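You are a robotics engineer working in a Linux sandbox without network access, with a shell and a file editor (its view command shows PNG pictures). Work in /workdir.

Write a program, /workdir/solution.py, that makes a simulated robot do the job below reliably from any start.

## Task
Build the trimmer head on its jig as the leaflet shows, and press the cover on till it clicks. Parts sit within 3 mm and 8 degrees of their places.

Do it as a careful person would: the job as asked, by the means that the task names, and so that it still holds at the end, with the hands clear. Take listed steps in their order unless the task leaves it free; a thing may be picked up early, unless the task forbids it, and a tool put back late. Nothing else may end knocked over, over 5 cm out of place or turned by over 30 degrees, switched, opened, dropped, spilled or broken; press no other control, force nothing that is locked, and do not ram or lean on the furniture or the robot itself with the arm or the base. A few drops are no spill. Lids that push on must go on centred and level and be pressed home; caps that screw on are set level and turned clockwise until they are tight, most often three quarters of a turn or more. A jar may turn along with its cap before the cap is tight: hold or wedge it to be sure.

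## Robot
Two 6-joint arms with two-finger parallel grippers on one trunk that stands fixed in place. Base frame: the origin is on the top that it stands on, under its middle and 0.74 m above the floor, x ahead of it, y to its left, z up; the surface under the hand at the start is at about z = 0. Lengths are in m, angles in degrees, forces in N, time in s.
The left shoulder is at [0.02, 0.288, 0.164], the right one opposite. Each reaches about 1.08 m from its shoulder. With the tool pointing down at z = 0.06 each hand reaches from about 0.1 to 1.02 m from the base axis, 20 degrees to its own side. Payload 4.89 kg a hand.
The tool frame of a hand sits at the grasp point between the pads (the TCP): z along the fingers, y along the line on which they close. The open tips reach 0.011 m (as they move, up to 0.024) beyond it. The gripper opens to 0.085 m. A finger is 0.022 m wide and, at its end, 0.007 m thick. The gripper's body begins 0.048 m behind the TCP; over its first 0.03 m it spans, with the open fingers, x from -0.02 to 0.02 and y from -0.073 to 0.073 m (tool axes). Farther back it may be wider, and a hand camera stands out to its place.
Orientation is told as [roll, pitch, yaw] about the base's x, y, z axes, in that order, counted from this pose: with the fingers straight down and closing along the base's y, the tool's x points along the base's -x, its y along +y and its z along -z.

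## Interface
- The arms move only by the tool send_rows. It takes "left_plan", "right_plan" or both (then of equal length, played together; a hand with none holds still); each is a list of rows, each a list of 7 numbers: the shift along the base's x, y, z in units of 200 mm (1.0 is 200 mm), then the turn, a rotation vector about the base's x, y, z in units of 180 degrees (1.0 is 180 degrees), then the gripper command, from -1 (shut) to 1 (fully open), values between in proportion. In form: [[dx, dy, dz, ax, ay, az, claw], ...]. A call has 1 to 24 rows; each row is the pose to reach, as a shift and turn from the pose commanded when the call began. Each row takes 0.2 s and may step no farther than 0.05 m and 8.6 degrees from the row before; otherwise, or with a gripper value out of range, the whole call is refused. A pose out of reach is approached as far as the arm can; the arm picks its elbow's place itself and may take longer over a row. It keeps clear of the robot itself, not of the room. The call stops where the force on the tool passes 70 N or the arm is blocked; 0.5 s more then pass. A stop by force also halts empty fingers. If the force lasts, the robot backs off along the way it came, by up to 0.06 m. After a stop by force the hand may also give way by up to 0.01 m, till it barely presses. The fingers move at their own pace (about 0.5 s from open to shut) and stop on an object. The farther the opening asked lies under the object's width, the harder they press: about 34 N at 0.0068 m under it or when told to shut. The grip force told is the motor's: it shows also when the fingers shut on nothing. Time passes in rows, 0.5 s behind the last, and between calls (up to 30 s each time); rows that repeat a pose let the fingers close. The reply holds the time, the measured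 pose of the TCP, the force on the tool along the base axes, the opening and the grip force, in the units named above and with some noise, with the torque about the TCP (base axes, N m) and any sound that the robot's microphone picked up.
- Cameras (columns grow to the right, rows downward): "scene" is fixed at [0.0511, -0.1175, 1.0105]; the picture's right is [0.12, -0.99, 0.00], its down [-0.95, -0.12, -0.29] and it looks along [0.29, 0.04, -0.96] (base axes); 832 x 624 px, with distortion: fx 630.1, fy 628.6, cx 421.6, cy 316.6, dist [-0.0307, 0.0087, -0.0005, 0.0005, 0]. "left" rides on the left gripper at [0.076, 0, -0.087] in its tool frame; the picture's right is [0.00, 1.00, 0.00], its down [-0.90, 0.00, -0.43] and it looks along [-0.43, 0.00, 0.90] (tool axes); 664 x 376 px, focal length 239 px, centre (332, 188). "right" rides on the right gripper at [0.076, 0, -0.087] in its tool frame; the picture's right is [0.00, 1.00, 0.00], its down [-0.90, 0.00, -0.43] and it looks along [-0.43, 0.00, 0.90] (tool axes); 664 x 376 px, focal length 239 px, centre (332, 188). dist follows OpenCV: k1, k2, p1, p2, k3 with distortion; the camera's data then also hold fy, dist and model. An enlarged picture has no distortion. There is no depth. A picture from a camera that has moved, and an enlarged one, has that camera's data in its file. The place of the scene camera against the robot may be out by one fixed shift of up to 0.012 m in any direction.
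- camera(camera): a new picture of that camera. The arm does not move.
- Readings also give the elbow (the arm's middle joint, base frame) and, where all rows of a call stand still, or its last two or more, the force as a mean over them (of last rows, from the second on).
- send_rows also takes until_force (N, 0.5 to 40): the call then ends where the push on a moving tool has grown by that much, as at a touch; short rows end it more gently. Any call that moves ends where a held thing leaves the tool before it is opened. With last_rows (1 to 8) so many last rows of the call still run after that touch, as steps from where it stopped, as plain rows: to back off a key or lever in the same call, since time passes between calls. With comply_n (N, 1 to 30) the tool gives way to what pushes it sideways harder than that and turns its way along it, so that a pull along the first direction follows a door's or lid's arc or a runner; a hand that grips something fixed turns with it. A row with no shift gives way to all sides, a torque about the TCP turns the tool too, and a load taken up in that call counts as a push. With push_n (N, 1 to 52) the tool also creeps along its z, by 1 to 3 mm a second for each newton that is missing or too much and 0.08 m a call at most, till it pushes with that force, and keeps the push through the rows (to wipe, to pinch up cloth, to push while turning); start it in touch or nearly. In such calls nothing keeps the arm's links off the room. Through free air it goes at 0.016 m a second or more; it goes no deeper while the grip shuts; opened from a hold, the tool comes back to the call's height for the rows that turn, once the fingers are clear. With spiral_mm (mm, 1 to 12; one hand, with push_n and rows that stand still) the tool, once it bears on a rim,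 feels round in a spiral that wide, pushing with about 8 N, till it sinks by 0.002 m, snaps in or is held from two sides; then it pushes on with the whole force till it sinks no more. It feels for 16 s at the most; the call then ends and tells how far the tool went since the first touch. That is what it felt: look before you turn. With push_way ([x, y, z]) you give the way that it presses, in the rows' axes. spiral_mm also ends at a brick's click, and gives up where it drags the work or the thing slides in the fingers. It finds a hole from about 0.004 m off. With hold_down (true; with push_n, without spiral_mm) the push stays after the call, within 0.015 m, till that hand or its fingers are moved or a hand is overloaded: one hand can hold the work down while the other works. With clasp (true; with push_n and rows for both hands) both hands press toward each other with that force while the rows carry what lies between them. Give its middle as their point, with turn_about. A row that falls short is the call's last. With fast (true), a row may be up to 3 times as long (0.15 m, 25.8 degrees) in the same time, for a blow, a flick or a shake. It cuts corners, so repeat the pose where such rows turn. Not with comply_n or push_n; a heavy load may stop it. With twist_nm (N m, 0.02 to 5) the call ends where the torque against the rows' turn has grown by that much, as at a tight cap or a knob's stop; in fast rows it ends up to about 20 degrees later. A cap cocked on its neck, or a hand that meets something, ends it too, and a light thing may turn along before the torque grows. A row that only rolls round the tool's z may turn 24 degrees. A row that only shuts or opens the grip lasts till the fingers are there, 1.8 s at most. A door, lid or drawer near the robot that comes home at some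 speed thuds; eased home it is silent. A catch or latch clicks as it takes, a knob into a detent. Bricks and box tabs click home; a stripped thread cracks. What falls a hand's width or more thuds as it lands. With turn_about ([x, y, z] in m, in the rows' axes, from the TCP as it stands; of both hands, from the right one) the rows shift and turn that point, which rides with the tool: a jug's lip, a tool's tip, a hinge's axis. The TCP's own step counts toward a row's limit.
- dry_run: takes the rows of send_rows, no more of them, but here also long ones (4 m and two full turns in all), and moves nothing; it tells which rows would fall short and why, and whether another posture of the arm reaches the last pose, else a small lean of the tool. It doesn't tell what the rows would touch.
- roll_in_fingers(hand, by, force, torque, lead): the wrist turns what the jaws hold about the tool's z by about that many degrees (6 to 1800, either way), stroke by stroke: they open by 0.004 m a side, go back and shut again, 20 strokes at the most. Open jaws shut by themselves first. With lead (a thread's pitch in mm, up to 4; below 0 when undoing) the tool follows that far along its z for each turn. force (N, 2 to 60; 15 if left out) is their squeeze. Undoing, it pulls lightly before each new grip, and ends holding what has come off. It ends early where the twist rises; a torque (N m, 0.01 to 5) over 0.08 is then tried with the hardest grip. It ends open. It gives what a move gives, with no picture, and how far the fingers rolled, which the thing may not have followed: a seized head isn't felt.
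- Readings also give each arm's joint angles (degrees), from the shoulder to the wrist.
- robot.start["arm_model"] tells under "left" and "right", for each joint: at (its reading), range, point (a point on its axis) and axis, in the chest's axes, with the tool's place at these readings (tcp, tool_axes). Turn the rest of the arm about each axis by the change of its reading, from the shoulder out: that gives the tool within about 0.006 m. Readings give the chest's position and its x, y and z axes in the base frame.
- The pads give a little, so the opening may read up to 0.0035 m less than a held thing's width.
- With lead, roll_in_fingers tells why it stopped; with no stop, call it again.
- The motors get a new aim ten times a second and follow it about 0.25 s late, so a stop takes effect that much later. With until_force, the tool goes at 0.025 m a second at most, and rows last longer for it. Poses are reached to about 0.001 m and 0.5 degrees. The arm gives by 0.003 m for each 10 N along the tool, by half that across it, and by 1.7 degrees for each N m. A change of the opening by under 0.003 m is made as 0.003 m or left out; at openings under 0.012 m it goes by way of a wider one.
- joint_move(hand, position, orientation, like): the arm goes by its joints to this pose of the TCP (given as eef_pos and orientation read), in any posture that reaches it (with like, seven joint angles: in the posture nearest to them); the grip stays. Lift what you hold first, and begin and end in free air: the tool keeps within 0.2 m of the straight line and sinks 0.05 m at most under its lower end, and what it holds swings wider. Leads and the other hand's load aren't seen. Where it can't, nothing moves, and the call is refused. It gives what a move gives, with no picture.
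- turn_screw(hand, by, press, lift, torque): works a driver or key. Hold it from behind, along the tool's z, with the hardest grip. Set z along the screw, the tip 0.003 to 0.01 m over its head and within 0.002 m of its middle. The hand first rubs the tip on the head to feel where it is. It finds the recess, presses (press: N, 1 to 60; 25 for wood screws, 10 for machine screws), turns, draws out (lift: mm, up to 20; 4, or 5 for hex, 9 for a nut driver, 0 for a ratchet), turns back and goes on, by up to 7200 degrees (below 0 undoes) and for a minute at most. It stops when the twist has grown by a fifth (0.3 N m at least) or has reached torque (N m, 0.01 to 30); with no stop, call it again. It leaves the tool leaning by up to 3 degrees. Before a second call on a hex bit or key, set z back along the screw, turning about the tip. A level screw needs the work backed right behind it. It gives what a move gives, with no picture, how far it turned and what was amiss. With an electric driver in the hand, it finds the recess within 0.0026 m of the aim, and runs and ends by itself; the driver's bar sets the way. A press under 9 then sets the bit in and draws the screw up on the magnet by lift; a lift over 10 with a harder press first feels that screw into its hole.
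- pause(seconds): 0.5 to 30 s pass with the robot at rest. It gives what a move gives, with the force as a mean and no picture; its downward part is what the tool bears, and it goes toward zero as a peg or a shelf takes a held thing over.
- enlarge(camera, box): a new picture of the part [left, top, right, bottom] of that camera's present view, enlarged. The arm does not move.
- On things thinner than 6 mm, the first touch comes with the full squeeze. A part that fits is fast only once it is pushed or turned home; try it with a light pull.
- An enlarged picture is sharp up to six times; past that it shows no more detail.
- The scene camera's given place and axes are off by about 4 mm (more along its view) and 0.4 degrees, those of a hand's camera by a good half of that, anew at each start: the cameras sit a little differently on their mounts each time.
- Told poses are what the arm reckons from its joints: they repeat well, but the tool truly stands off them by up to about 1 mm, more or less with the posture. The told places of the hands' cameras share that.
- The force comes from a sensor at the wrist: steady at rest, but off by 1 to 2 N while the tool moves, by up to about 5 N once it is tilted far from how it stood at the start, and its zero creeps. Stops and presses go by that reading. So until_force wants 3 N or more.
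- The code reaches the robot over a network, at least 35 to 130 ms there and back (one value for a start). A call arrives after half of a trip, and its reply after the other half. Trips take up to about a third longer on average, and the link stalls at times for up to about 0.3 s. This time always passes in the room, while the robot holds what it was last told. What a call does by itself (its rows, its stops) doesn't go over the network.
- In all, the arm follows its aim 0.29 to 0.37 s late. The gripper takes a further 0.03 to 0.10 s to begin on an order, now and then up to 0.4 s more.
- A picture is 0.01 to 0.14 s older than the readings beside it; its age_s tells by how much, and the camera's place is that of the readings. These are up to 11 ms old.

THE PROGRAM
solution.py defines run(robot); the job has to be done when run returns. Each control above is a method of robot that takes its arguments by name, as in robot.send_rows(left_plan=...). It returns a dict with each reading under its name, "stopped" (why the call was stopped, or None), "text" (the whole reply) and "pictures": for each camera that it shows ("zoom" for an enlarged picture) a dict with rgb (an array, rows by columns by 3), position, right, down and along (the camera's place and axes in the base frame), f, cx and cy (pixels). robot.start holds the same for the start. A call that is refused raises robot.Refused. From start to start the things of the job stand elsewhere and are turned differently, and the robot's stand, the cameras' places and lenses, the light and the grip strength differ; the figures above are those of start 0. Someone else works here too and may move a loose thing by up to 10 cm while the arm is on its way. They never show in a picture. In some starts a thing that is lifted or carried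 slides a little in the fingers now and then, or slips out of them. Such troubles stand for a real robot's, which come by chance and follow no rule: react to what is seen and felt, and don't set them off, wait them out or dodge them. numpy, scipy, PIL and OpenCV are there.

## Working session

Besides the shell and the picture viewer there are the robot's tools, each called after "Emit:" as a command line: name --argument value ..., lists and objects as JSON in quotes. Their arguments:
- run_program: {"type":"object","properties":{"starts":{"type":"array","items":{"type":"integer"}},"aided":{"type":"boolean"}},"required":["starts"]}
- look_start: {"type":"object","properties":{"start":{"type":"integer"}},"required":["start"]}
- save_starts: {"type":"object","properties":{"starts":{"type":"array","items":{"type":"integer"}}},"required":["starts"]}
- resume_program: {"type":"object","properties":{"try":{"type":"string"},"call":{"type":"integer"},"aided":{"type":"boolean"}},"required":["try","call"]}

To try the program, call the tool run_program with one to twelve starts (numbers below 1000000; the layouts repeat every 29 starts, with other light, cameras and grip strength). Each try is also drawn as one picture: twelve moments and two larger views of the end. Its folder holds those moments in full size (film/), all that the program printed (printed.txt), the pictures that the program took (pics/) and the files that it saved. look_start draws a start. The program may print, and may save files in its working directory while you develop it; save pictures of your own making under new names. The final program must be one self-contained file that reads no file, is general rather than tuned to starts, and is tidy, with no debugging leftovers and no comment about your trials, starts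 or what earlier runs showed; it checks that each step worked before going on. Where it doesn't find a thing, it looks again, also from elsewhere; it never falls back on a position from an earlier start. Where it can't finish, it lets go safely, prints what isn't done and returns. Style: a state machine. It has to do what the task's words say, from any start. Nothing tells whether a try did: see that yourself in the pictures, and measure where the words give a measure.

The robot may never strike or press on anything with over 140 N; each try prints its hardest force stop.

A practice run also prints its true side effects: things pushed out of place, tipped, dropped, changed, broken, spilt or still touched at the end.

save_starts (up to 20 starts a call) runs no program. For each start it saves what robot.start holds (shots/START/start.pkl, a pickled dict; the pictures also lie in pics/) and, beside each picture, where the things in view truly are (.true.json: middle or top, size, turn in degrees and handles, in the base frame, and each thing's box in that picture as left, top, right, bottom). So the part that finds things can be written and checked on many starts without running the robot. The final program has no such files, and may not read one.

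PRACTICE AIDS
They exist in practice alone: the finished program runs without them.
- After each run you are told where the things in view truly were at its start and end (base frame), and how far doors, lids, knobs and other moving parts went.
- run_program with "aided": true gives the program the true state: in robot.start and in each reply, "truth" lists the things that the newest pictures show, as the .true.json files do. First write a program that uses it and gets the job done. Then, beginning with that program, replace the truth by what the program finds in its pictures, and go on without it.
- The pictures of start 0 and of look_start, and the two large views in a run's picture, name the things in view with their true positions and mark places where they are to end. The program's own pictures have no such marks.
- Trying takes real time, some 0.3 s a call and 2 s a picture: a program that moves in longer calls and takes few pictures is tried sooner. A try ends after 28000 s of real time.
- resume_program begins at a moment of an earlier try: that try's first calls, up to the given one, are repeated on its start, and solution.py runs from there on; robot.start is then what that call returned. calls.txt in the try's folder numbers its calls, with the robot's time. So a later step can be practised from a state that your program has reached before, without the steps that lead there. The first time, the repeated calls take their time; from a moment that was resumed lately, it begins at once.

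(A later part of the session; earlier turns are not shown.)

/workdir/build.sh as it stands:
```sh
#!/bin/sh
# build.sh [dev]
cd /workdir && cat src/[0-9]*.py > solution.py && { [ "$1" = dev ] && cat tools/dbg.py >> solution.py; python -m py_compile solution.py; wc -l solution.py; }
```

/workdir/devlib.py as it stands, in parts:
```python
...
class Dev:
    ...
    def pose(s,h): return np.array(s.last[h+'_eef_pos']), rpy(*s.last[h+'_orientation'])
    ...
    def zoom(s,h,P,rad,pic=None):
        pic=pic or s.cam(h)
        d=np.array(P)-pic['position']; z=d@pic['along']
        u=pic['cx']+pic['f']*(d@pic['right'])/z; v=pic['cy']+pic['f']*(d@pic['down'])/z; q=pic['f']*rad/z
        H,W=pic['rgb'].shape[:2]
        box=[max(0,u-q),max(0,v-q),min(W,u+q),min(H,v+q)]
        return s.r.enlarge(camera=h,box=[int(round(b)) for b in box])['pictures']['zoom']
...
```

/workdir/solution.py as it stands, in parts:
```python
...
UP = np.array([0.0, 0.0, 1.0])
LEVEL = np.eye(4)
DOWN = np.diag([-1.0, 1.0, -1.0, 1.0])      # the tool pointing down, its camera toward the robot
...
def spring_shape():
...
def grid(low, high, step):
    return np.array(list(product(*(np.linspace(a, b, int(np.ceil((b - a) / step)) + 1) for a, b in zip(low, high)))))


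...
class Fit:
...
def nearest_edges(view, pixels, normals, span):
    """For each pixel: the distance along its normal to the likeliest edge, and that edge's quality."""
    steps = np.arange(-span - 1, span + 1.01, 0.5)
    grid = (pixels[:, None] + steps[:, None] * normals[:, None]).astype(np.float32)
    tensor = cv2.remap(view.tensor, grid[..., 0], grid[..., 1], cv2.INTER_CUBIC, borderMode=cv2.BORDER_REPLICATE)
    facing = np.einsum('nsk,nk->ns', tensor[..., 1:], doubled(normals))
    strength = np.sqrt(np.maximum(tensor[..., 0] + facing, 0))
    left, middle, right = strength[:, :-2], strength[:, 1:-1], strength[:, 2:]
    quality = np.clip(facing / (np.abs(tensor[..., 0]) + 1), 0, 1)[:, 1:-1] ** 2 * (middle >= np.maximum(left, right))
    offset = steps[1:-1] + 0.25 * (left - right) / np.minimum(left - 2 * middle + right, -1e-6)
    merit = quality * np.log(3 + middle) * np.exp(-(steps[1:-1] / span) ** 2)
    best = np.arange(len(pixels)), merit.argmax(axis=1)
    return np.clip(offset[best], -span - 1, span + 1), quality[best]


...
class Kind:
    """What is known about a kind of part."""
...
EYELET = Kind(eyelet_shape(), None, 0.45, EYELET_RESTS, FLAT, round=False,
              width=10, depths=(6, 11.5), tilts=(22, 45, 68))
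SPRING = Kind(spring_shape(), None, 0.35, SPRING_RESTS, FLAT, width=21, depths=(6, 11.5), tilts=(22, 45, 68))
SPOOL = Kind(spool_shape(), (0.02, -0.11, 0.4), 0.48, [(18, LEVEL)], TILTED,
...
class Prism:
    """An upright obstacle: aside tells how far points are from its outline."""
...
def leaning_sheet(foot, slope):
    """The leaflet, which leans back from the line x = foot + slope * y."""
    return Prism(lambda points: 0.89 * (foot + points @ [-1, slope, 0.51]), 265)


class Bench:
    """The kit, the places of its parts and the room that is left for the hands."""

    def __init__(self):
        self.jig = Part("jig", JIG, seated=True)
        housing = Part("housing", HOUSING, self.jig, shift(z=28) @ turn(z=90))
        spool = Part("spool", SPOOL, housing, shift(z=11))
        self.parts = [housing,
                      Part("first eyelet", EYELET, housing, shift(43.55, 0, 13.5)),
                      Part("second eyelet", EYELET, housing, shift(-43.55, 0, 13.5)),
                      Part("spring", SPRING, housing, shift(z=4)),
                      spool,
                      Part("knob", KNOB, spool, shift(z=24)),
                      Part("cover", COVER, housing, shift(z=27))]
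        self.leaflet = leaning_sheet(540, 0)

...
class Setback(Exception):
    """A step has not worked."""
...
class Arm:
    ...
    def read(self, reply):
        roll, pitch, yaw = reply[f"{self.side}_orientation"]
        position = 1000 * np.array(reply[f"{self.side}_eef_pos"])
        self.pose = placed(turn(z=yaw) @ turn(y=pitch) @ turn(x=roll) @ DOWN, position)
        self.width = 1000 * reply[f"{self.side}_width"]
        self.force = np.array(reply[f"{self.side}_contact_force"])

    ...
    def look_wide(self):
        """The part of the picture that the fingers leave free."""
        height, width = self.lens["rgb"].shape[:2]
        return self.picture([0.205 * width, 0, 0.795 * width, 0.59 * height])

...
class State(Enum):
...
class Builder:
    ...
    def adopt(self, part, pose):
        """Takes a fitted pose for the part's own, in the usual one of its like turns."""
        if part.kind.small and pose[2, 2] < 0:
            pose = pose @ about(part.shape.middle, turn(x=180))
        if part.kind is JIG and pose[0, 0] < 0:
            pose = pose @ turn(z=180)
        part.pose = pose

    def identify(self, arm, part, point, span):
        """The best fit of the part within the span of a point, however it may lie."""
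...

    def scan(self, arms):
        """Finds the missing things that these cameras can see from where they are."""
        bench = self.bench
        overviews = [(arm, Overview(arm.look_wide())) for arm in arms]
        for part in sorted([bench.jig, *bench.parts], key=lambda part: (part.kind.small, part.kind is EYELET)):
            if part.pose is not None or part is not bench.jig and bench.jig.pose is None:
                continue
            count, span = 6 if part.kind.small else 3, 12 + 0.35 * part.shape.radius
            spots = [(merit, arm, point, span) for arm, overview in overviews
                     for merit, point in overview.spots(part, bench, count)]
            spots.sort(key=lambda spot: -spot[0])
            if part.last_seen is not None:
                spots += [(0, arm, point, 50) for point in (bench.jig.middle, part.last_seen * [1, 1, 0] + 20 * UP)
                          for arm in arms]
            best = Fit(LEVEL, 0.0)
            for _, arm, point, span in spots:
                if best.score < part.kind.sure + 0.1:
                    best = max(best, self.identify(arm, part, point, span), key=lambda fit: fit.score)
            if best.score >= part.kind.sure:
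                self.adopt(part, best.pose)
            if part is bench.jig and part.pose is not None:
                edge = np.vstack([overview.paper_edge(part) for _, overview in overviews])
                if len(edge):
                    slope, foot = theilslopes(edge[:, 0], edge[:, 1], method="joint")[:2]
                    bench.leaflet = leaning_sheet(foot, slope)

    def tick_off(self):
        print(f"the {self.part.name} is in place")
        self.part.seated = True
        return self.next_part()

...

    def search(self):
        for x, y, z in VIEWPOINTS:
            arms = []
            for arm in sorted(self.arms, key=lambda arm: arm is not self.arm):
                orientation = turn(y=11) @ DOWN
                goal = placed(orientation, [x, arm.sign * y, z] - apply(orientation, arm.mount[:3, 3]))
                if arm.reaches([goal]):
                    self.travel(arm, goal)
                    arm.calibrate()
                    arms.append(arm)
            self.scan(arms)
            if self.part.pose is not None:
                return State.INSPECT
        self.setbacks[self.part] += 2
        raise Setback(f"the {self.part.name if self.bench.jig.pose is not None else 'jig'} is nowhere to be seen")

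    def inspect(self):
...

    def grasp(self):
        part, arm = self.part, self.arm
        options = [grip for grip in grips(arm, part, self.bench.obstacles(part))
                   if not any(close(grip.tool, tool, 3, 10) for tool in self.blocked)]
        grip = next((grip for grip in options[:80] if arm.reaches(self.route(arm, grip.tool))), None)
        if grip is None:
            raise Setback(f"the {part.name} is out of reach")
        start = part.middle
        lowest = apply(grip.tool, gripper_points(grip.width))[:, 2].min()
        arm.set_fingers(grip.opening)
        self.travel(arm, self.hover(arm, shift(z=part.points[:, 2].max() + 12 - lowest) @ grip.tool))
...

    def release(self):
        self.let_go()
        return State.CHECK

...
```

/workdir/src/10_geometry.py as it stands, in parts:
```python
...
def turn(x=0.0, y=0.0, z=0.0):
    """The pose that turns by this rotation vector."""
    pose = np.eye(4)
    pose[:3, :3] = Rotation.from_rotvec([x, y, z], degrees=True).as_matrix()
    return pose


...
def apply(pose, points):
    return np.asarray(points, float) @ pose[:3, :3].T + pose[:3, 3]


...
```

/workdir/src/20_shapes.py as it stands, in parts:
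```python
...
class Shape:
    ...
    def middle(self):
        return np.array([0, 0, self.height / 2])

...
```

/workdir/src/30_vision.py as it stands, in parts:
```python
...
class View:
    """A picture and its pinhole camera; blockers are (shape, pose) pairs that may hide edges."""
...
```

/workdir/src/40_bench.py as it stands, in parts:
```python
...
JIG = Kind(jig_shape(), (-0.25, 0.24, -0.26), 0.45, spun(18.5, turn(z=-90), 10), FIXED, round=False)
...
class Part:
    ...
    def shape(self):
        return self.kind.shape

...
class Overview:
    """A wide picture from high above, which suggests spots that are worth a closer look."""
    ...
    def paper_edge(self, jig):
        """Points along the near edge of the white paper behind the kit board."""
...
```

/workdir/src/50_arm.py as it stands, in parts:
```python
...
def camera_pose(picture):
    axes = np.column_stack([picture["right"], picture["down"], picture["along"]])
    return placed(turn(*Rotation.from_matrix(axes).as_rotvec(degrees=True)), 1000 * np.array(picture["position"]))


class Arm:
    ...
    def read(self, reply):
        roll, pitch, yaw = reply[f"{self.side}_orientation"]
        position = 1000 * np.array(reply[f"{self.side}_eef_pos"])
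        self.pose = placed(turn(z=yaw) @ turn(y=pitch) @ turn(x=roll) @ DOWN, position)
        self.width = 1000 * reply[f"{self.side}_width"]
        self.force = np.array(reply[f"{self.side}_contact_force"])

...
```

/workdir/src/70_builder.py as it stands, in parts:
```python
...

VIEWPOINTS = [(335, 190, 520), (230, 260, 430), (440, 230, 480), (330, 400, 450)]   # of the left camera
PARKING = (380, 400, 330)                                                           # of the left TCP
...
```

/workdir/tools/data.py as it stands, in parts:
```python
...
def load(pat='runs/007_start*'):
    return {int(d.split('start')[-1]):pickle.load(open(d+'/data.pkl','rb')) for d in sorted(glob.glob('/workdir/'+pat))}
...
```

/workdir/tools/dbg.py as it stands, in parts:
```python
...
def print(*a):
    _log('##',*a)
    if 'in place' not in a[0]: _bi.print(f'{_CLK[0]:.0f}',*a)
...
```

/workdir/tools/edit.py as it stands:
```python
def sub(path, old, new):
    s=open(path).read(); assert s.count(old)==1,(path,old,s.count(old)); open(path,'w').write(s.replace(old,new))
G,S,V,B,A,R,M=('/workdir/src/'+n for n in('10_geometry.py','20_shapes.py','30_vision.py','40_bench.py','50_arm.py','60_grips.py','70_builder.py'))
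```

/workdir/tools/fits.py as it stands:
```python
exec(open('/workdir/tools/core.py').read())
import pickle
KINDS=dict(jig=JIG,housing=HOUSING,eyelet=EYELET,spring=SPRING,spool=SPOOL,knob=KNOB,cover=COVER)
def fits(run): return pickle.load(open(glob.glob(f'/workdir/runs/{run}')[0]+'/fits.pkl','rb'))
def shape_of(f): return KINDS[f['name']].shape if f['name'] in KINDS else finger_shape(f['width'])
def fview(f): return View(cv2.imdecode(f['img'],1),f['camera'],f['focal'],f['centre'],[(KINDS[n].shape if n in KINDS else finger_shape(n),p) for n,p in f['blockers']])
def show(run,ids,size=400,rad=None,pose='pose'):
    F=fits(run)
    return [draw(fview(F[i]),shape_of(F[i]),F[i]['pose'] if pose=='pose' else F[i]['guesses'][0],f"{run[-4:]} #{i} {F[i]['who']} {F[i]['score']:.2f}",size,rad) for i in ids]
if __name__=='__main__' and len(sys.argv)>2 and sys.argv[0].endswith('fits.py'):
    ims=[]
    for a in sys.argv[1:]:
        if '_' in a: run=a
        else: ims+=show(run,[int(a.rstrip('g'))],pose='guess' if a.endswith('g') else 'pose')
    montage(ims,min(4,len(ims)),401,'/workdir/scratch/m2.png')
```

```bash
cd /workdir && cat > scratch/pe.py <<'E'
import sys; sys.argv=['x']
exec(open('/workdir/tools/fits.py').read())
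import os,json
from PIL import Image
for r in sorted(glob.glob('/workdir/runs/009_*')+glob.glob('/workdir/runs/01[038]_*')):
    if not os.path.exists(r+'/fits.pkl'): continue
    F=fits(os.path.basename(r)); jig=Part('jig',JIG); jig.pose=max([f for f in F[:12] if f['name']=='jig'],key=lambda f:f['score'])['pose']
    if jig.pose[0,0]<0: jig.pose=jig.pose@turn(z=180)
    ov=[]
    for p in sorted(glob.glob(r+'/pics/*zoom.png')):
        im=np.array(Image.open(p).convert('RGB'))
        if im.shape[1]>im.shape[0]*1.5:
            j=json.load(open(p[:-3]+'json')); ov.append(Overview(View(im,camera_pose(j),j['f'],np.array([j['cx'],j['cy']])-.5,[])))
        if len(ov)==2: break
    E=[o.paper_edge(jig) for o in ov]; edge=np.vstack(E)
    s,f=theilslopes(edge[:,0],edge[:,1],method='joint')[:2] if len(edge) else (0,0)
    print(os.path.basename(r)[-6:],[int(len(e)/o.scale) for e,o in zip(E,ov)],round(f-jig.pose[0,3]),round(s,2),end=' | ')
E
python scratch/pe.py
```

```text
tart59 [393, 370] 171 -0.03 | tart60 [476, 331] 155 0.02 | tart61 [510, 326] 146 -0.04 | tart62 [376, 358] 159 0.09 | tart67 [368, 376] 145 0.0 | tart71 [437, 331] 152 -0.05 | tart72 [255, 512] 153 0.04 | tart73 [440, 343] 169 -0.0 | tart76 [371, 365] 169 0.01 | tart77 [437, 334] 169 -0.0 | tart83 [385, 360] 169 0.02 | tart84 [372, 365] 169 -0.04 | art103 [422, 336] 161 -0.0 | art104 [449, 363] 156 -0.09 | art107 [546, 346] 175 -0.06 | art108 [373, 365] 171 0.0 | tart87 [374, 374] 169 0.0 | tart92 [489, 335] 168 0.01 | tart93 [445, 374] 146 0.0 | tart94 [514, 334] 163 -0.09 | tart95 [521, 352] 175 -0.01 | tart97 [523, 346] 158 -0.05 | tart98 [511, 374] 173 -0.02 | tart99 [441, 320] 174 0.0 | art108 [373, 364] 171 0.0 | art109 [484, 361] 165 -0.0 | art110 [489, 333] 161 -0.06 | art111 [313, 436] 172 -0.02 |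 art114 [376, 371] 166 0.03 | art115 [500, 349] 169 0.0 | art127 [507, 361] 173 -0.03 | tart98 [511, 367] 173 -0.02 | art117 [389, 346] 172 -0.03 | art120 [380, 352] 157 0.09 | art122 [449, 323] 152 0.0 | art125 [456, 365] 147 0.01 | art129 [441, 358] 154 -0.05 | art131 [430, 312] 167 -0.0 | art134 [553, 394] 166 0.0 | art139 [482, 447] 157 -0.05 | art141 [395, 356] 175 0.02 | art142 [365, 363] 170 -0.04 | art156 [514, 333] 174 -0.03 | 
```

```bash
cd /workdir && python - <<'E'
exec(open('/workdir/tools/edit.py').read())
sub(B,'SPRING = Kind(spring_shape(), None, 0.35,','SPRING = Kind(spring_shape(), None, 0.31,')
sub(B,'''    return Prism(lambda points: 0.89 * (foot + points @ [-1, slope, 0.51]), 265)

''','''    return Prism(lambda points: 0.89 * (foot + points @ [-1, slope, 0.51]), 265)


UNSEEN = leaning_sheet(np.inf, 0)

''')
sub(B,'self.leaflet = leaning_sheet(540, 0)','self.leaflet = UNSEEN')
s=open(M).read()
a=s.index('    def scan(self, arms):'); b=s.index('    def tick_off(self):')
s=s[:a]+'''    def seek(self, part, overviews):
        """Looks closely at the likeliest spots for the part, and then about where it was last seen."""
        count, span = 6 if part.kind.small else 3, 12 + 0.35 * part.shape.radius
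        spots = [(merit, arm, point, span) for arm, overview in overviews.items()
                 for merit, point in overview.spots(part, self.bench, count)]
        spots.sort(key=lambda spot: -spot[0])
        if part.last_seen is not None:
            points = self.bench.jig.middle, part.last_seen * [1, 1, 0] + 20 * UP
            spots += [(0, arm, point, 50) for point in points for arm in overviews]
        best = Fit(LEVEL, 0.0)
        for _, arm, point, span in spots:
            if best.score < part.kind.sure + 0.1:
                best = max(best, self.identify(arm, part, point, span), key=lambda fit: fit.score)
        if best.score >= part.kind.sure:
            self.adopt(part, best.pose)

    def scan(self, arms):
        """Finds the missing things that these cameras can see from where they are."""
        bench, overviews = self.bench, {arm: Overview(arm.look_wide()) for arm in arms}
        if bench.jig.pose is None:
            self.seek(bench.jig, overviews)
        if bench.jig.pose is None:
            return
        if bench.leaflet is UNSEEN:
            edge = np.array([point for overview in overviews.values() for point in overview.paper_edge(bench.jig)])
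            if len(edge):
                slope, foot = theilslopes(edge[:, 0], edge[:, 1], method="joint")[:2]
                bench.leaflet = leaning_sheet(foot, slope)
        for part in sorted(bench.parts, key=lambda part: (part.kind.small, part.kind is EYELET)):
            if part.pose is None:
                self.seek(part, overviews)

'''+s[b:]
open(M,'w').write(s)
sub(M,'''            if self.part.pose is not None:
                return State.INSPECT
        self.setbacks[self.part] += 2
        raise Setback(f"the {self.part.name if self.bench.jig.pose is not None else 'jig'} is nowhere to be seen")
''','''            if self.part.pose is not None and self.bench.leaflet is not UNSEEN:
                break
        if self.part.pose is None:
            self.setbacks[self.part] += 2
            missing = self.bench.jig if self.bench.jig.pose is None else self.part
            raise Setback(f"the {missing.name} is nowhere to be seen")
        return State.INSPECT
''')
sub(M,'''    def search(self):
''','''    def search(self):
        """Looks over the bench from above, from one viewpoint after another."""
''')
sub(M,'''    def grasp(self):
''','''    def grasp(self):
        """Takes the part by the best grip in reach, making sure on the way down that it is still there."""
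''')
sub(M,'''    def release(self):
''','''    def release(self):
        """Opens the fingers and draws the hand up."""
''')
sub(V,'''    grid = (pixels[:, None] + steps[:, None] * normals[:, None]).astype(np.float32)
    tensor = cv2.remap(view.tensor, grid[..., 0], grid[..., 1], cv2.INTER_CUBIC, borderMode=cv2.BORDER_REPLICATE)
''','''    lines = (pixels[:, None] + steps[:, None] * normals[:, None]).astype(np.float32)
    tensor = cv2.remap(view.tensor, lines[..., 0], lines[..., 1], cv2.INTER_CUBIC, borderMode=cv2.BORDER_REPLICATE)
''')
sub(A,'''        roll, pitch, yaw = reply[f"{self.side}_orientation"]
''','''        about_x, about_y, about_z = reply[f"{self.side}_orientation"]
''')
sub(A,'turn(z=yaw) @ turn(y=pitch) @ turn(x=roll) @ DOWN','turn(z=about_z) @ turn(y=about_y) @ turn(x=about_x) @ DOWN')
E
python - <<'E'
s=open('/workdir/scratch/pe.py').read()
s=s[:s.index("    E=[o.paper")]+'''    b=Bench(); sp=sorted([x for o in ov for x in o.spots(b.jig,b,3)],key=lambda x:-x[0])
    d=[norm((p-jig.middle)[:2]) for m,p in sp]; print(int(d[0]),round(float(max([m for (m,p),x in zip(sp,d) if x>60]+[0])/sp[0][0]),2),end=' | ')
'''
open('/workdir/scratch/pe2.py','w').write(s)
E
python scratch/pe2.py; ./build.sh; python -m pyflakes solution.py 2>&1 | head
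```

```text
418 1.0 | 478 1.0 | 439 1.0 | 435 1.0 | 405 1.0 | 437 1.0 | 427 1.0 | 499 1.0 | 433 1.0 | 482 1.0 | 442 1.0 | 449 1.0 | 476 1.0 | 387 1.0 | 506 1.0 | 515 1.0 | 505 1.0 | 522 1.0 | 483 1.0 | 456 1.0 | 514 1.0 | 435 1.0 | 441 1.0 | 540 1.0 | 516 1.0 | 425 1.0 | 421 1.0 | 467 1.0 | 469 1.0 | 525 1.0 | 432 1.0 | 441 1.0 | 724 1.0 | 437 1.0 | 490 1.0 | 433 1.0 | 442 1.0 | 475 1.0 | 425 1.0 | 416 1.0 | 450 1.0 | 467 1.0 | 437 1.0 | 1400 solution.py
python3.13: No module named pyflakes
```

```bash
cd /workdir && python - <<'E'
s=open('/workdir/scratch/pe.py').read()
s=s[:s.index("    E=[o.paper")]+'''    b=Bench(); sp=sorted([x for o in ov for x in o.spots(b.jig,b,3)],key=lambda x:-x[0])
    if r.endswith(('117','120','142','98')): print(jig.middle.round(),[(round(float(m),3),p[:2].round().tolist()) for m,p in sp])
    b.leaflet=leaning_sheet(540,0); sp=sorted([x for o in ov for x in o.spots(b.jig,b,3)],key=lambda x:-x[0])
    if r.endswith(('117','120','142','98')): print('   ',[(round(float(m),3),p[:2].round().tolist()) for m,p in sp]); Image.fromarray(im).save('/workdir/scratch/wide.png'); print(ov[0].places[[0,0,-1,-1],[0,-1,0,-1]].round())
'''
open('/workdir/scratch/pe2.py','w').write(s)
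E
python scratch/pe2.py | tail -14
```

```text
 [ 921. -214.   20.]
 [ 924.  602.   20.]]
[325.   0.  29.] [(0.018, [746.0, 119.0]), (0.006, [842.0, 109.0]), (0.006, [649.0, 129.0]), (0.005, [445.0, 9.0]), (0.003, [524.0, -48.0]), (0.003, [533.0, 49.0])]
    [(0.005, [445.0, 9.0]), (0.004, [450.0, 8.0]), (0.003, [524.0, -48.0]), (0.003, [532.0, 51.0]), (0.002, [746.0, 119.0]), (0.001, [532.0, -44.0])]
[[ 450. -148.   20.]
 [ 450.  514.   20.]
 [ 925. -227.   20.]
 [ 922.  589.   20.]]
[375.  -0.  29.] [(0.028, [831.0, 104.0]), (0.023, [928.0, 98.0]), (0.013, [734.0, 114.0]), (0.004, [585.0, -49.0]), (0.004, [634.0, -133.0]), (0.003, [798.0, -118.0])]
    [(0.003, [831.0, 104.0]), (0.002, [928.0, 98.0]), (0.002, [532.0, -32.0]), (0.002, [532.0, 149.0]), (0.001, [734.0, 114.0]), (0.001, [532.0, -130.0])]
[[ 455. -142.   20.]
 [ 454.  518.   20.]
 [ 928. -219.   20.]
 [ 927.  595.   20.]]
```

View /workdir/scratch/wide.png

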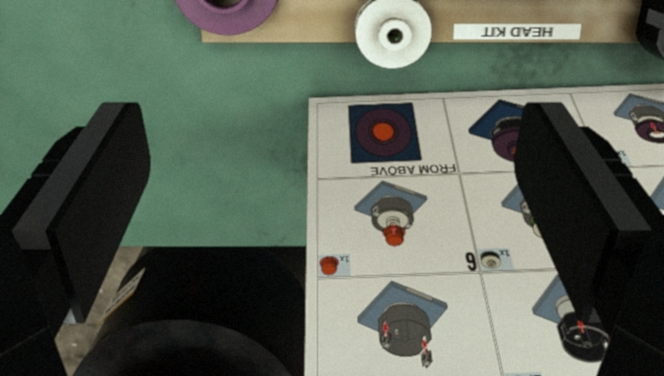

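```bash
cd /workdir && python - <<'E'
s=open('/workdir/scratch/pe.py').read()
s=s.replace("        if im.shape[1]>im.shape[0]*1.5:","        if json.load(open(p[:-3]+'json'))['f']<430 and json.load(open(p[:-3]+'json'))['cy']>280:")
s=s[:s.index("    print(os.path")]+'''    b=Bench(); sp=sorted([x for o in ov for x in o.spots(b.jig,b,3)],key=lambda x:-x[0])
    d=[norm((p-jig.middle)[:2]) for m,p in sp]
    print([int(len(e)/o.scale) for e,o in zip(E,ov)],round(f-jig.pose[0,3]),int(d[0]),round(float(max([m for (m,p),x in zip(sp,d) if x>60]+[0])/sp[0][0]),2),end=' | ')
'''
open('/workdir/scratch/pe2.py','w').write(s)
E
python scratch/pe2.py
```

```text
[428, 435] 172 24 0.37 | [406, 360] 155 23 0.33 | [415, 353] 144 18 0.33 | [456, 430] 160 15 0.4 | [409, 410] 147 19 0.34 | [399, 404] 153 17 0.34 | [347, 407] 153 18 0.33 | [0, 342] 164 25 0.33 | [434, 437] 169 16 0.37 | [0, 0] -375 21 0.32 | [439, 428] 171 15 0.37 | [228, 155] 161 14 0.34 | [395, 394] 163 23 0.33 | [437, 433] 157 25 0.37 | [0, 0] -375 21 0.33 | [0, 390] 167 17 0.33 | [0, 0] -375 19 0.33 | [0, 0] -376 18 0.34 | [412, 379] 145 14 0.31 | [368, 247] 162 23 0.34 | [0, 0] -374 18 0.35 | [383, 335] 159 25 0.33 | [433, 364] 173 19 0.34 | [0, 0] -376 18 0.35 | [0, 393] 168 16 0.33 | [442, 374] 166 12 0.35 | [443, 384] 162 18 0.38 | [0, 0] -376 18 0.33 | [302, 162] 163 18 0.35 | [0, 0] -376 17 0.33 | [426, 362] 172 10 0.32 | [430, 362] 173 19 0.35 | [429, 435] 173 22 0.37 | [465, 425] 158 9 0.36 | [408, 384] 150 17 0.34 | [477, 442] 148 17 0.33 | [402, 406] 155 3 0.3 | [0, 0] -374 22 0.33 | [432, 439] 167 18 0.37 | [438, 365] 161 13 0.36 | [435, 430] 169 16 0.38 | [0, 150] 165 22 0.32 | [429, 356] 174 25 0.37 | 
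```

```bash
cd /workdir && cat > scratch/ov.py <<'E'
import sys; sys.argv=['x']
exec(open('/workdir/tools/fits.py').read())
import os,json,re
from PIL import Image
def overviews(pats=('009_*','01[038]_*')):
    for r in sorted(sum([glob.glob('/workdir/runs/'+p) for p in pats],[])):
        if not os.path.exists(r+'/fits.pkl'): continue
        F=fits(os.path.basename(r)); jig=Part('jig',JIG); jig.pose=max([f for f in F[:12] if f['name']=='jig'],key=lambda f:f['score'])['pose']
        if jig.pose[0,0]<0: jig.pose=jig.pose@turn(z=180)
        ov=[]
        for p in sorted(glob.glob(r+'/pics/*zoom.json')):
            j=json.load(open(p))
            if j['f']<430 and j['cy']>280:
                im=np.array(Image.open(p[:-4]+'png').convert('RGB')); o=Overview(View(im,camera_pose(j),j['f'],np.array([j['cx'],j['cy']])-.5,[])); o.im=im; ov.append(o)
            if len(ov)==2: break
        yield os.path.basename(r),jig,ov
E
cat > scratch/pe3.py <<'E'
exec(open('/workdir/scratch/ov.py').read())
ims=[]
for r,jig,ov in overviews():
    E=[o.paper_edge(jig) for o in ov]
    if sum(map(len,E))==0 or r.endswith('117'):
        o=ov[0]; loc=apply(inv(jig.pose),o.places*[1,1,0]); m=(loc[...,0]>178)&(loc[...,0]<260)&(np.abs(loc[...,1])<100)
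        c=o.colour[m]; c=c[c[:,2]>np.median(c[:,2])]; t=(loc[...,0]>125)&(loc[...,0]<140)&(np.abs(loc[...,1])<100)
        print(r,'paper',np.median(c,0).round(2),'table',np.median(o.colour[t],0).round(2))
        ims.append(cv2.resize(o.im[...,::-1],(498,282)))
while len(ims)%3: ims.append(ims[0]*0)
cv2.imwrite('/workdir/scratch/m2.png',np.vstack([np.hstack(ims[i:i+3]) for i in range(0,len(ims),3)]))
E
python scratch/pe3.py
```

```text
009_start77 paper [nan nan nan] table [-0.21 -0.23 -0.25]
010_start107 paper [nan nan nan] table [-0.16 -0.22 -0.19]
010_start87 paper [nan nan nan] table [-0.21 -0.25 -0.2 ]
010_start92 paper [nan nan nan] table [-0.2  -0.25 -0.19]
010_start95 paper [nan nan nan] table [-0.17 -0.21 -0.21]
010_start99 paper [nan nan nan] table [-0.16 -0.25 -0.29]
013_start111 paper [nan nan nan] table [-0.16 -0.26 -0.2 ]
013_start115 paper [nan nan nan] table [-0.22 -0.23 -0.26]
018_start117 paper [ 0.05 -0.16  0.26] table [-0.21 -0.26 -0.42]
018_start131 paper [nan nan nan] table [-0.2  -0.23 -0.23]
numpy/_core/fromnumeric.py:3860: RuntimeWarning: Mean of empty slice.
  return _methods._mean(a, axis=axis, dtype=dtype,
numpy/_core/_methods.py:144: RuntimeWarning: invalid value encountered in divide
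  ret = ret.dtype.type(ret / rcount)
numpy/_core/_methods.py:136: RuntimeWarning: invalid value encountered in divide
  ret = um.true_divide(
```

View /workdir/scratch/m2.png

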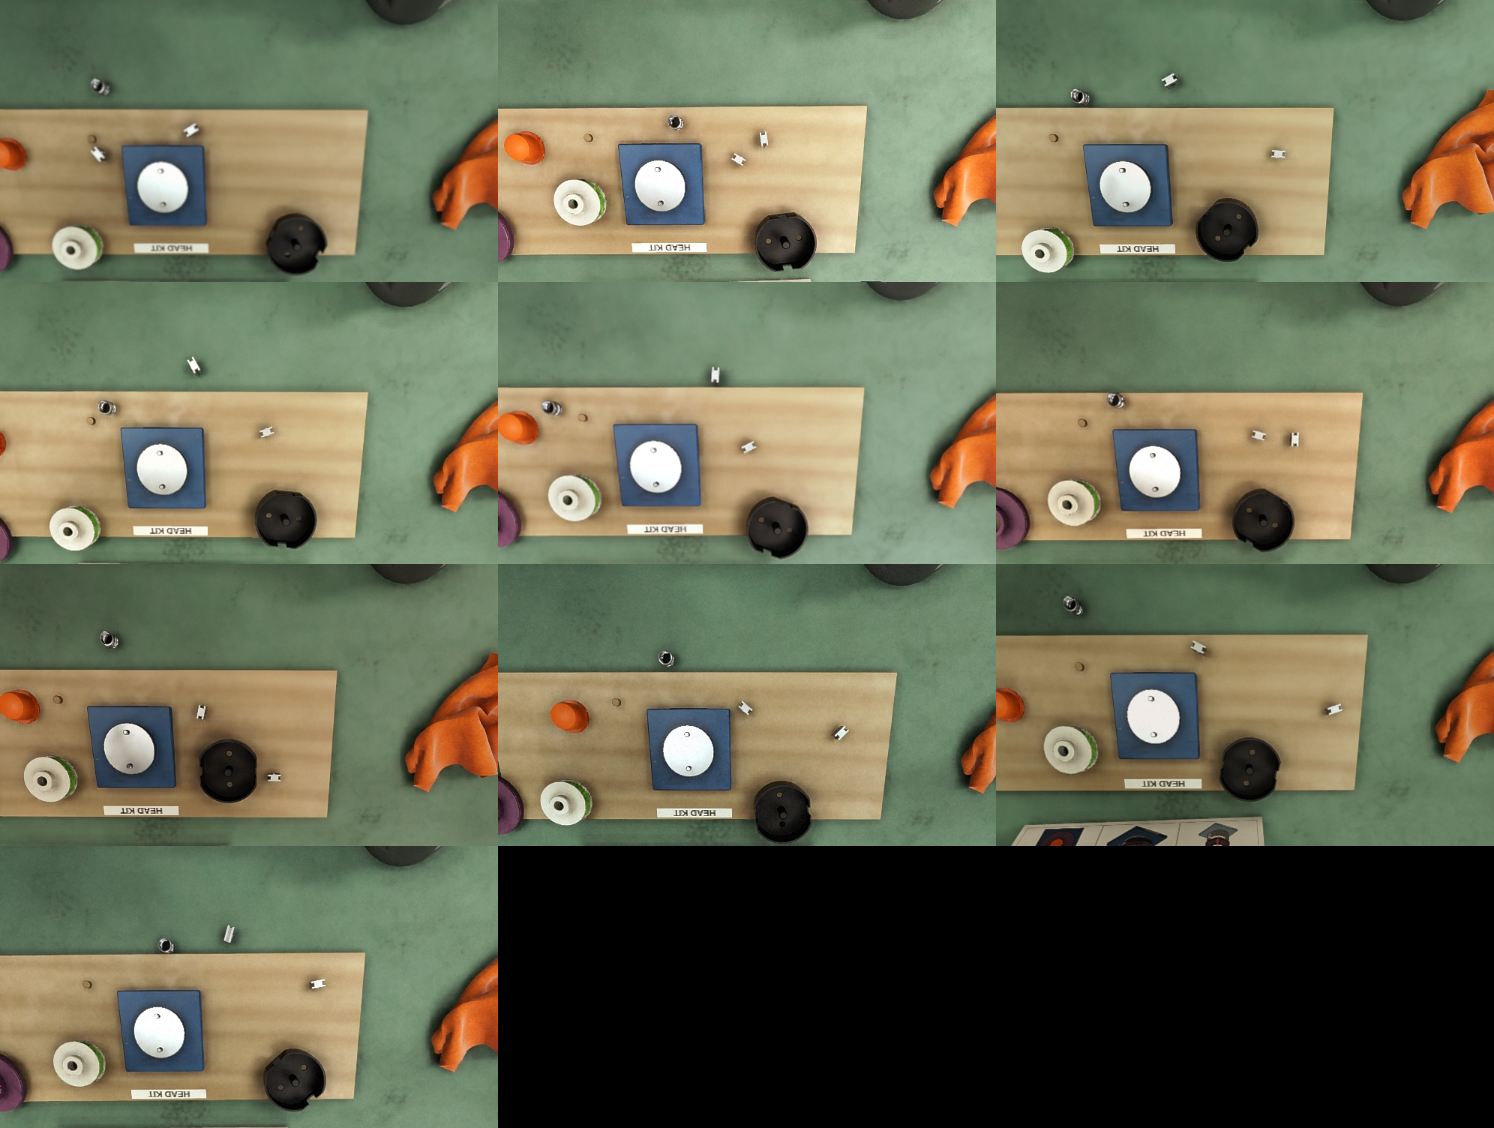

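```bash
cd /workdir && python - <<'E'
exec(open('/workdir/tools/edit.py').read())
sub(M,'[(335, 190, 520), (230, 260, 430), (440, 230, 480), (330, 400, 450)]','[(335, 190, 520), (440, 230, 480), (230, 260, 430), (330, 400, 450)]')
E
cat >> tools/dbg.py <<'E'
_ls=leaning_sheet
def leaning_sheet(foot,slope):
    print(f'leaflet {foot:.0f} {slope:.2f}'); return _ls(foot,slope)
E
./build.sh dev; python -c "print([(l,l+145) for l in (19,20,0,5,8,12,24,28,15,14)])"
```

```text
1463 solution.py
[(19, 164), (20, 165), (0, 145), (5, 150), (8, 153), (12, 157), (24, 169), (28, 173), (15, 160), (14, 159)]
```

Emit:
run_program --starts '[164,165,145,150,153,157,169,173,160,159]'

```text
start 164: the program ran to its end; ended at 218 s after 187 calls; force stops 0; side effects: none; picture: runs/019_start164/film.png
truly, at the start (base frame, m): head housing middle [0.47, 0.266, 0.03], turned -115.0 degrees; line eyelet middle [0.288, 0.098, 0.021], turned -150.0 degrees; line eyelet middle [0.324, -0.05, 0.021], turned 128.0 degrees; feed spring middle [0.223, -0.044, 0.01], turned 12.0 degrees; wound spool middle [0.477, -0.107, 0.028], turned -144.0 degrees; bump knob middle [0.324, -0.203, 0.025], turned 14.0 degrees; head cover middle [0.479, -0.283, 0.019], turned -44.0 degrees; head leaflet middle [0.645, 0.05, 0.133], turned -90.0 degrees; head jig middle [0.375, 0.05, 0.029], turned -90.0 degrees; head kit board middle [0.375, 0.05, 0.009], turned -90.0 degrees
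truly, at the end (base frame, m): head housing middle [0.375, 0.05, 0.058], turned -90.0 degrees; line eyelet middle [0.375, 0.007, 0.063], turned 90.0 degrees; wound spool middle [0.376, 0.051, 0.067], turned -143.0 degrees; bump knob middle [0.375, 0.051, 0.088], turned 14.0 degrees; head cover middle [0.375, 0.05, 0.078], turned -43.0 degrees; towel middle [0.338, 0.604, 0.022], its own corners [[0.307, 0.686, 0.003], [0.23, 0.609, 0.008], [0.449, 0.548, 0.003], [0.395, 0.674, 0.021]], 25% lying open
16 leaflet 546 0.00
218 the head is built and its cover has clicked

start 165: the program ran to its end; ended at 245 s after 187 calls; force stops 0; side effects: none; picture: runs/019_start165/film.png
truly, at the start (base frame, m): head housing middle [0.469, 0.249, 0.03], turned -173.0 degrees; line eyelet middle [0.305, 0.213, 0.021], turned -81.0 degrees; line eyelet middle [0.335, 0.174, 0.021], turned 149.0 degrees; feed spring middle [0.279, 0.077, 0.02], turned -173.0 degrees; wound spool middle [0.401, -0.087, 0.028], turned -90.0 degrees; bump knob middle [0.315, -0.165, 0.025], turned -90.0 degrees; head cover middle [0.457, -0.27, 0.021], turned 75.0 degrees; head leaflet middle [0.648, 0.093, 0.133], turned -88.0 degrees; head jig middle [0.375, 0.05, 0.029], turned -90.0 degrees; head kit board middle [0.375, 0.05, 0.009], turned -90.0 degrees
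truly, at the end (base frame, m): head housing middle [0.375, 0.05, 0.058], turned -89.0 degrees; line eyelet middle [0.377, 0.007, 0.063], turned -89.0 degrees; line eyelet middle [0.375, 0.094, 0.063], turned 91.0 degrees; wound spool middle [0.375, 0.05, 0.067], turned -92.0 degrees; bump knob middle [0.375, 0.05, 0.088], turned -89.0 degrees; head cover middle [0.375, 0.05, 0.078], turned 77.0 degrees; towel middle [0.338, 0.604, 0.022], its own corners [[0.307, 0.686, 0.003], [0.23, 0.609, 0.008], [0.449, 0.548, 0.003], [0.395, 0.674, 0.021]], 25% lying open
18 leaflet 554 -0.04
245 the head is built and its cover has clicked

start 145: the program ran to its end; ended at 232 s after 182 calls; force stops 0; side effects: none; picture: runs/019_start145/film.png
truly, at the start (base frame, m): head housing middle [0.445, 0.158, 0.03], turned -134.0 degrees; line eyelet middle [0.325, 0.238, 0.021], turned -4.0 degrees; line eyelet middle [0.219, 0.075, 0.011], turned -155.0 degrees; feed spring middle [0.24, -0.066, 0.01], turned 6.0 degrees; wound spool middle [0.481, -0.147, 0.028], turned 61.0 degrees; bump knob middle [0.318, -0.285, 0.025], turned -78.0 degrees; head cover middle [0.437, -0.318, 0.023], turned 165.0 degrees; head leaflet middle [0.645, 0.0, 0.133], turned -90.0 degrees; head jig middle [0.375, 0.0, 0.029], turned -90.0 degrees; head kit board middle [0.375, 0.0, 0.009], turned -90.0 degrees
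truly, at the end (base frame, m): head housing middle [0.375, -0.001, 0.058], turned -90.0 degrees; line eyelet middle [0.375, -0.045, 0.063], turned -90.0 degrees; wound spool middle [0.375, 0.0, 0.067], turned 61.0 degrees; bump knob middle [0.375, 0.0, 0.088], turned -78.0 degrees; head cover middle [0.375, -0.001, 0.078], turned 166.0 degrees; towel middle [0.338, 0.554, 0.022], its own corners [[0.307, 0.636, 0.003], [0.23, 0.559, 0.008], [0.449, 0.498, 0.003], [0.395, 0.624, 0.021]], 25% lying open
7 leaflet 543 0.00
232 the head is built and its cover has clicked

start 150: the program ran to its end; ended at 239 s after 211 calls; force stops 0; side effects: none; picture: runs/019_start150/film.png
truly, at the start (base frame, m): head housing middle [0.457, 0.248, 0.03], turned -6.0 degrees; line eyelet middle [0.22, 0.104, 0.011], turned -61.0 degrees; line eyelet middle [0.317, 0.215, 0.021], turned 19.0 degrees; feed spring middle [0.281, -0.034, 0.02], turned -56.0 degrees; wound spool middle [0.475, -0.109, 0.028], turned 152.0 degrees; bump knob middle [0.332, -0.236, 0.025], turned -47.0 degrees; head cover middle [0.494, -0.286, 0.019], turned -34.0 degrees; head leaflet middle [0.644, 0.086, 0.133], turned -90.0 degrees; head jig middle [0.375, 0.05, 0.029], turned -90.0 degrees; head kit board middle [0.375, 0.05, 0.009], turned -90.0 degrees
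truly, at the end (base frame, m): head housing middle [0.375, 0.05, 0.058], turned -90.0 degrees; line eyelet middle [0.375, 0.093, 0.063], turned -90.0 degrees; line eyelet middle [0.375, 0.006, 0.063], turned 89.0 degrees; wound spool middle [0.375, 0.05, 0.067], turned 155.0 degrees; bump knob middle [0.374, 0.05, 0.088], turned -44.0 degrees; head cover middle [0.375, 0.05, 0.078], turned -33.0 degrees; towel middle [0.338, 0.604, 0.022], its own corners [[0.307, 0.686, 0.003], [0.23, 0.609, 0.008], [0.449, 0.548, 0.003], [0.395, 0.674, 0.021]], 25% lying open
7 leaflet 539 0.01
140 insert: the spool slipped out of the fingers
239 the head is built and its cover has clicked

start 153: the program ran to its end; ended at 219 s after 191 calls; force stops 0; side effects: none; picture: runs/019_start153/film.png
truly, at the start (base frame, m): head housing middle [0.476, 0.241, 0.03], turned -21.0 degrees; line eyelet middle [0.24, 0.145, 0.011], turned -96.0 degrees; line eyelet middle [0.345, 0.195, 0.021], turned 25.0 degrees; feed spring middle [0.286, -0.107, 0.02], turned -177.0 degrees; wound spool middle [0.425, -0.09, 0.028], turned -90.0 degrees; bump knob middle [0.315, -0.165, 0.025], turned -90.0 degrees; head cover middle [0.46, -0.247, 0.022], turned 37.0 degrees; head leaflet middle [0.65, 0.025, 0.133], turned -90.0 degrees; head jig middle [0.375, 0.05, 0.029], turned -90.0 degrees; head kit board middle [0.375, 0.05, 0.009], turned -90.0 degrees
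truly, at the end (base frame, m): head housing middle [0.375, 0.05, 0.058], turned -90.0 degrees; line eyelet middle [0.376, 0.006, 0.063], turned 90.0 degrees; bump knob middle [0.376, 0.051, 0.088], turned -89.0 degrees; head cover middle [0.375, 0.05, 0.078], turned 55.0 degrees; towel middle [0.338, 0.604, 0.022], its own corners [[0.307, 0.686, 0.003], [0.23, 0.609, 0.008], [0.449, 0.548, 0.003], [0.395, 0.674, 0.021]], 25% lying open
20 leaflet 553 -0.01
219 the head is built and its cover has clicked

start 157: the program ran to its end; ended at 244 s after 205 calls; force stops 0; side effects: none; picture: runs/019_start157/film.png
truly, at the start (base frame, m): head housing middle [0.455, 0.22, 0.03], turned 149.0 degrees; line eyelet middle [0.32, 0.212, 0.021], turned -15.0 degrees; line eyelet middle [0.326, 0.268, 0.021], turned -89.0 degrees; feed spring middle [0.268, -0.006, 0.02], turned 72.0 degrees; wound spool middle [0.425, -0.09, 0.028], turned -90.0 degrees; bump knob middle [0.337, -0.245, 0.025], turned 86.0 degrees; head cover middle [0.454, -0.232, 0.023], turned 61.0 degrees; head leaflet middle [0.645, 0.05, 0.133], turned -90.0 degrees; head jig middle [0.375, 0.05, 0.029], turned -90.0 degrees; head kit board middle [0.375, 0.05, 0.009], turned -90.0 degrees
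truly, at the end (base frame, m): head housing middle [0.376, 0.05, 0.058], turned 91.0 degrees; line eyelet middle [0.377, 0.007, 0.063], turned -89.0 degrees; wound spool middle [0.375, 0.05, 0.067], turned -89.0 degrees; bump knob middle [0.375, 0.05, 0.088], turned 87.0 degrees; head cover middle [0.376, 0.05, 0.078], turned 62.0 degrees; towel middle [0.338, 0.604, 0.022], its own corners [[0.307, 0.686, 0.003], [0.23, 0.609, 0.008], [0.449, 0.548, 0.003], [0.395, 0.674, 0.021]], 25% lying open
17 leaflet 548 -0.00
113 grasp: the spring has been moved
117 inspect: the spring is not where it was
244 the head is built and its cover has clicked

start 169: the program ran to its end; ended at 231 s after 186 calls; force stops 0; side effects: none; picture: runs/019_start169/film.png
truly, at the start (base frame, m): head housing middle [0.41, 0.155, 0.03], turned -90.0 degrees; line eyelet middle [0.421, 0.229, 0.021], turned 0.0 degrees; line eyelet middle [0.319, 0.114, 0.021], turned 76.0 degrees; feed spring middle [0.213, -0.025, 0.01], turned -25.0 degrees; wound spool middle [0.425, -0.14, 0.028], turned -90.0 degrees; bump knob middle [0.311, -0.174, 0.025], turned 27.0 degrees; head cover middle [0.423, -0.319, 0.023], turned 47.0 degrees; head leaflet middle [0.65, -0.055, 0.133], turned -89.0 degrees; head jig middle [0.375, 0.0, 0.029], turned -90.0 degrees; head kit board middle [0.375, 0.0, 0.009], turned -90.0 degrees
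truly, at the end (base frame, m): head housing middle [0.375, 0.0, 0.058], turned -89.0 degrees; line eyelet middle [0.376, -0.044, 0.063], turned -89.0 degrees; wound spool middle [0.375, 0.0, 0.067], turned -89.0 degrees; bump knob middle [0.375, 0.0, 0.088], turned 28.0 degrees; head cover middle [0.375, 0.0, 0.078], turned 48.0 degrees; towel middle [0.338, 0.554, 0.022], its own corners [[0.307, 0.636, 0.003], [0.23, 0.559, 0.008], [0.449, 0.498, 0.003], [0.395, 0.624, 0.021]], 25% lying open
17 leaflet 551 -0.02
231 the head is built and its cover has clicked

start 173: the program ran to its end; ended at 387 s after 293 calls; force stops 0; side effects: none; picture: runs/019_start173/film.png
truly, at the start (base frame, m): head housing middle [0.476, 0.25, 0.03], turned -83.0 degrees; line eyelet middle [0.31, 0.189, 0.021], turned 140.0 degrees; line eyelet middle [0.347, 0.339, 0.021], turned 45.0 degrees; feed spring middle [0.236, 0.068, 0.01], turned -178.0 degrees; wound spool middle [0.461, -0.112, 0.028], turned 14.0 degrees; bump knob middle [0.322, -0.089, 0.025], turned 25.0 degrees; head cover middle [0.468, -0.249, 0.019], turned 147.0 degrees; head leaflet middle [0.645, 0.1, 0.133], turned -90.0 degrees; head jig middle [0.375, 0.1, 0.029], turned -90.0 degrees; head kit board middle [0.375, 0.1, 0.009], turned -90.0 degrees
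truly, at the end (base frame, m): head housing middle [0.375, 0.1, 0.058], turned -90.0 degrees; line eyelet middle [0.375, 0.143, 0.063], turned 90.0 degrees; line eyelet middle [0.375, 0.056, 0.063], turned 90.0 degrees; wound spool middle [0.375, 0.1, 0.067], turned 14.0 degrees; bump knob middle [0.28, -0.033, 0.025], turned 10.0 degrees; head cover middle [0.468, -0.249, 0.019], turned 147.0 degrees; towel middle [0.338, 0.654, 0.022], its own corners [[0.307, 0.736, 0.003], [0.23, 0.659, 0.008], [0.449, 0.598, 0.003], [0.395, 0.724, 0.021]], 25% lying open; head jig middle [0.375, 0.1, 0.029], turned -90.0 degrees; head kit board middle [0.375, 0.1, 0.009], turned -90.0 degrees
7 leaflet 543 0.00
146 insert: the spool slipped out of the fingers
198 insert: the knob slipped out of the fingers
225 grasp: the fingers shut to 62 mm on the knob
242 grasp: the fingers shut to 62 mm on the knob
263 grasp: the fingers shut to 62 mm on the knob
285 grasp: the fingers shut to 62 mm on the knob
302 grasp: the fingers shut to 62 mm on the knob
320 grasp: the fingers shut to 62 mm on the knob
342 grasp: the fingers shut to 62 mm on the knob
364 grasp: the fingers shut to 62 mm on the knob
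382 grasp: the fingers shut to 62 mm on the knob
386 not done: knob, cover

start 160: the program ran to its end; ended at 303 s after 228 calls; force stops 0; side effects: none; picture: runs/019_start160/film.png
truly, at the start (base frame, m): head housing middle [0.455, 0.265, 0.03], turned 43.0 degrees; line eyelet middle [0.303, 0.298, 0.021], turned -170.0 degrees; line eyelet middle [0.229, 0.162, 0.01], turned 72.0 degrees; feed spring middle [0.244, 0.064, 0.01], turned 2.0 degrees; wound spool middle [0.425, -0.09, 0.028], turned -90.0 degrees; bump knob middle [0.323, -0.26, 0.025], turned 43.0 degrees; head cover middle [0.458, -0.245, 0.022], turned -141.0 degrees; head leaflet middle [0.645, 0.05, 0.133], turned -90.0 degrees; head jig middle [0.375, 0.05, 0.029], turned -90.0 degrees; head kit board middle [0.375, 0.05, 0.009], turned -90.0 degrees
truly, at the end (base frame, m): head housing middle [0.375, 0.05, 0.058], turned 90.0 degrees; line eyelet middle [0.376, 0.007, 0.063], turned -90.0 degrees; line eyelet middle [0.375, 0.094, 0.063], turned 90.0 degrees; wound spool middle [0.375, 0.051, 0.067], turned -91.0 degrees; bump knob middle [0.375, 0.05, 0.088], turned 42.0 degrees; head cover middle [0.375, 0.05, 0.078], turned -127.0 degrees; towel middle [0.338, 0.604, 0.022], its own corners [[0.307, 0.686, 0.003], [0.23, 0.609, 0.008], [0.449, 0.548, 0.003], [0.395, 0.674, 0.021]], 25% lying open
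20 leaflet 548 -0.00
303 the head is built and its cover has clicked

start 159: the program ran to its end; ended at 246 s after 198 calls; force stops 0; side effects: none; picture: runs/019_start159/film.png
truly, at the start (base frame, m): head housing middle [0.421, 0.203, 0.03], turned 92.0 degrees; line eyelet middle [0.33, 0.235, 0.021], turned 38.0 degrees; line eyelet middle [0.333, 0.1, 0.021], turned -178.0 degrees; feed spring middle [0.228, 0.024, 0.01], turned -90.0 degrees; wound spool middle [0.445, -0.167, 0.028], turned 113.0 degrees; bump knob middle [0.322, -0.162, 0.025], turned 145.0 degrees; head cover middle [0.418, -0.342, 0.021], turned -93.0 degrees; head jig middle [0.375, 0.0, 0.029], turned -90.0 degrees; head leaflet middle [0.623, -0.107, 0.133], turned -93.0 degrees; head kit board middle [0.375, 0.0, 0.009], turned -90.0 degrees
truly, at the end (base frame, m): head housing middle [0.375, 0.0, 0.058], turned 90.0 degrees; line eyelet middle [0.375, -0.044, 0.063], turned 90.0 degrees; wound spool middle [0.374, 0.0, 0.067], turned 113.0 degrees; bump knob middle [0.375, 0.0, 0.088], turned 144.0 degrees; head cover middle [0.375, 0.0, 0.078], turned -94.0 degrees; towel middle [0.338, 0.554, 0.022], its own corners [[0.307, 0.636, 0.003], [0.23, 0.559, 0.008], [0.449, 0.498, 0.003], [0.395, 0.624, 0.021]], 25% lying open
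7 leaflet 529 0.04
246 the head is built and its cover has clicked
```

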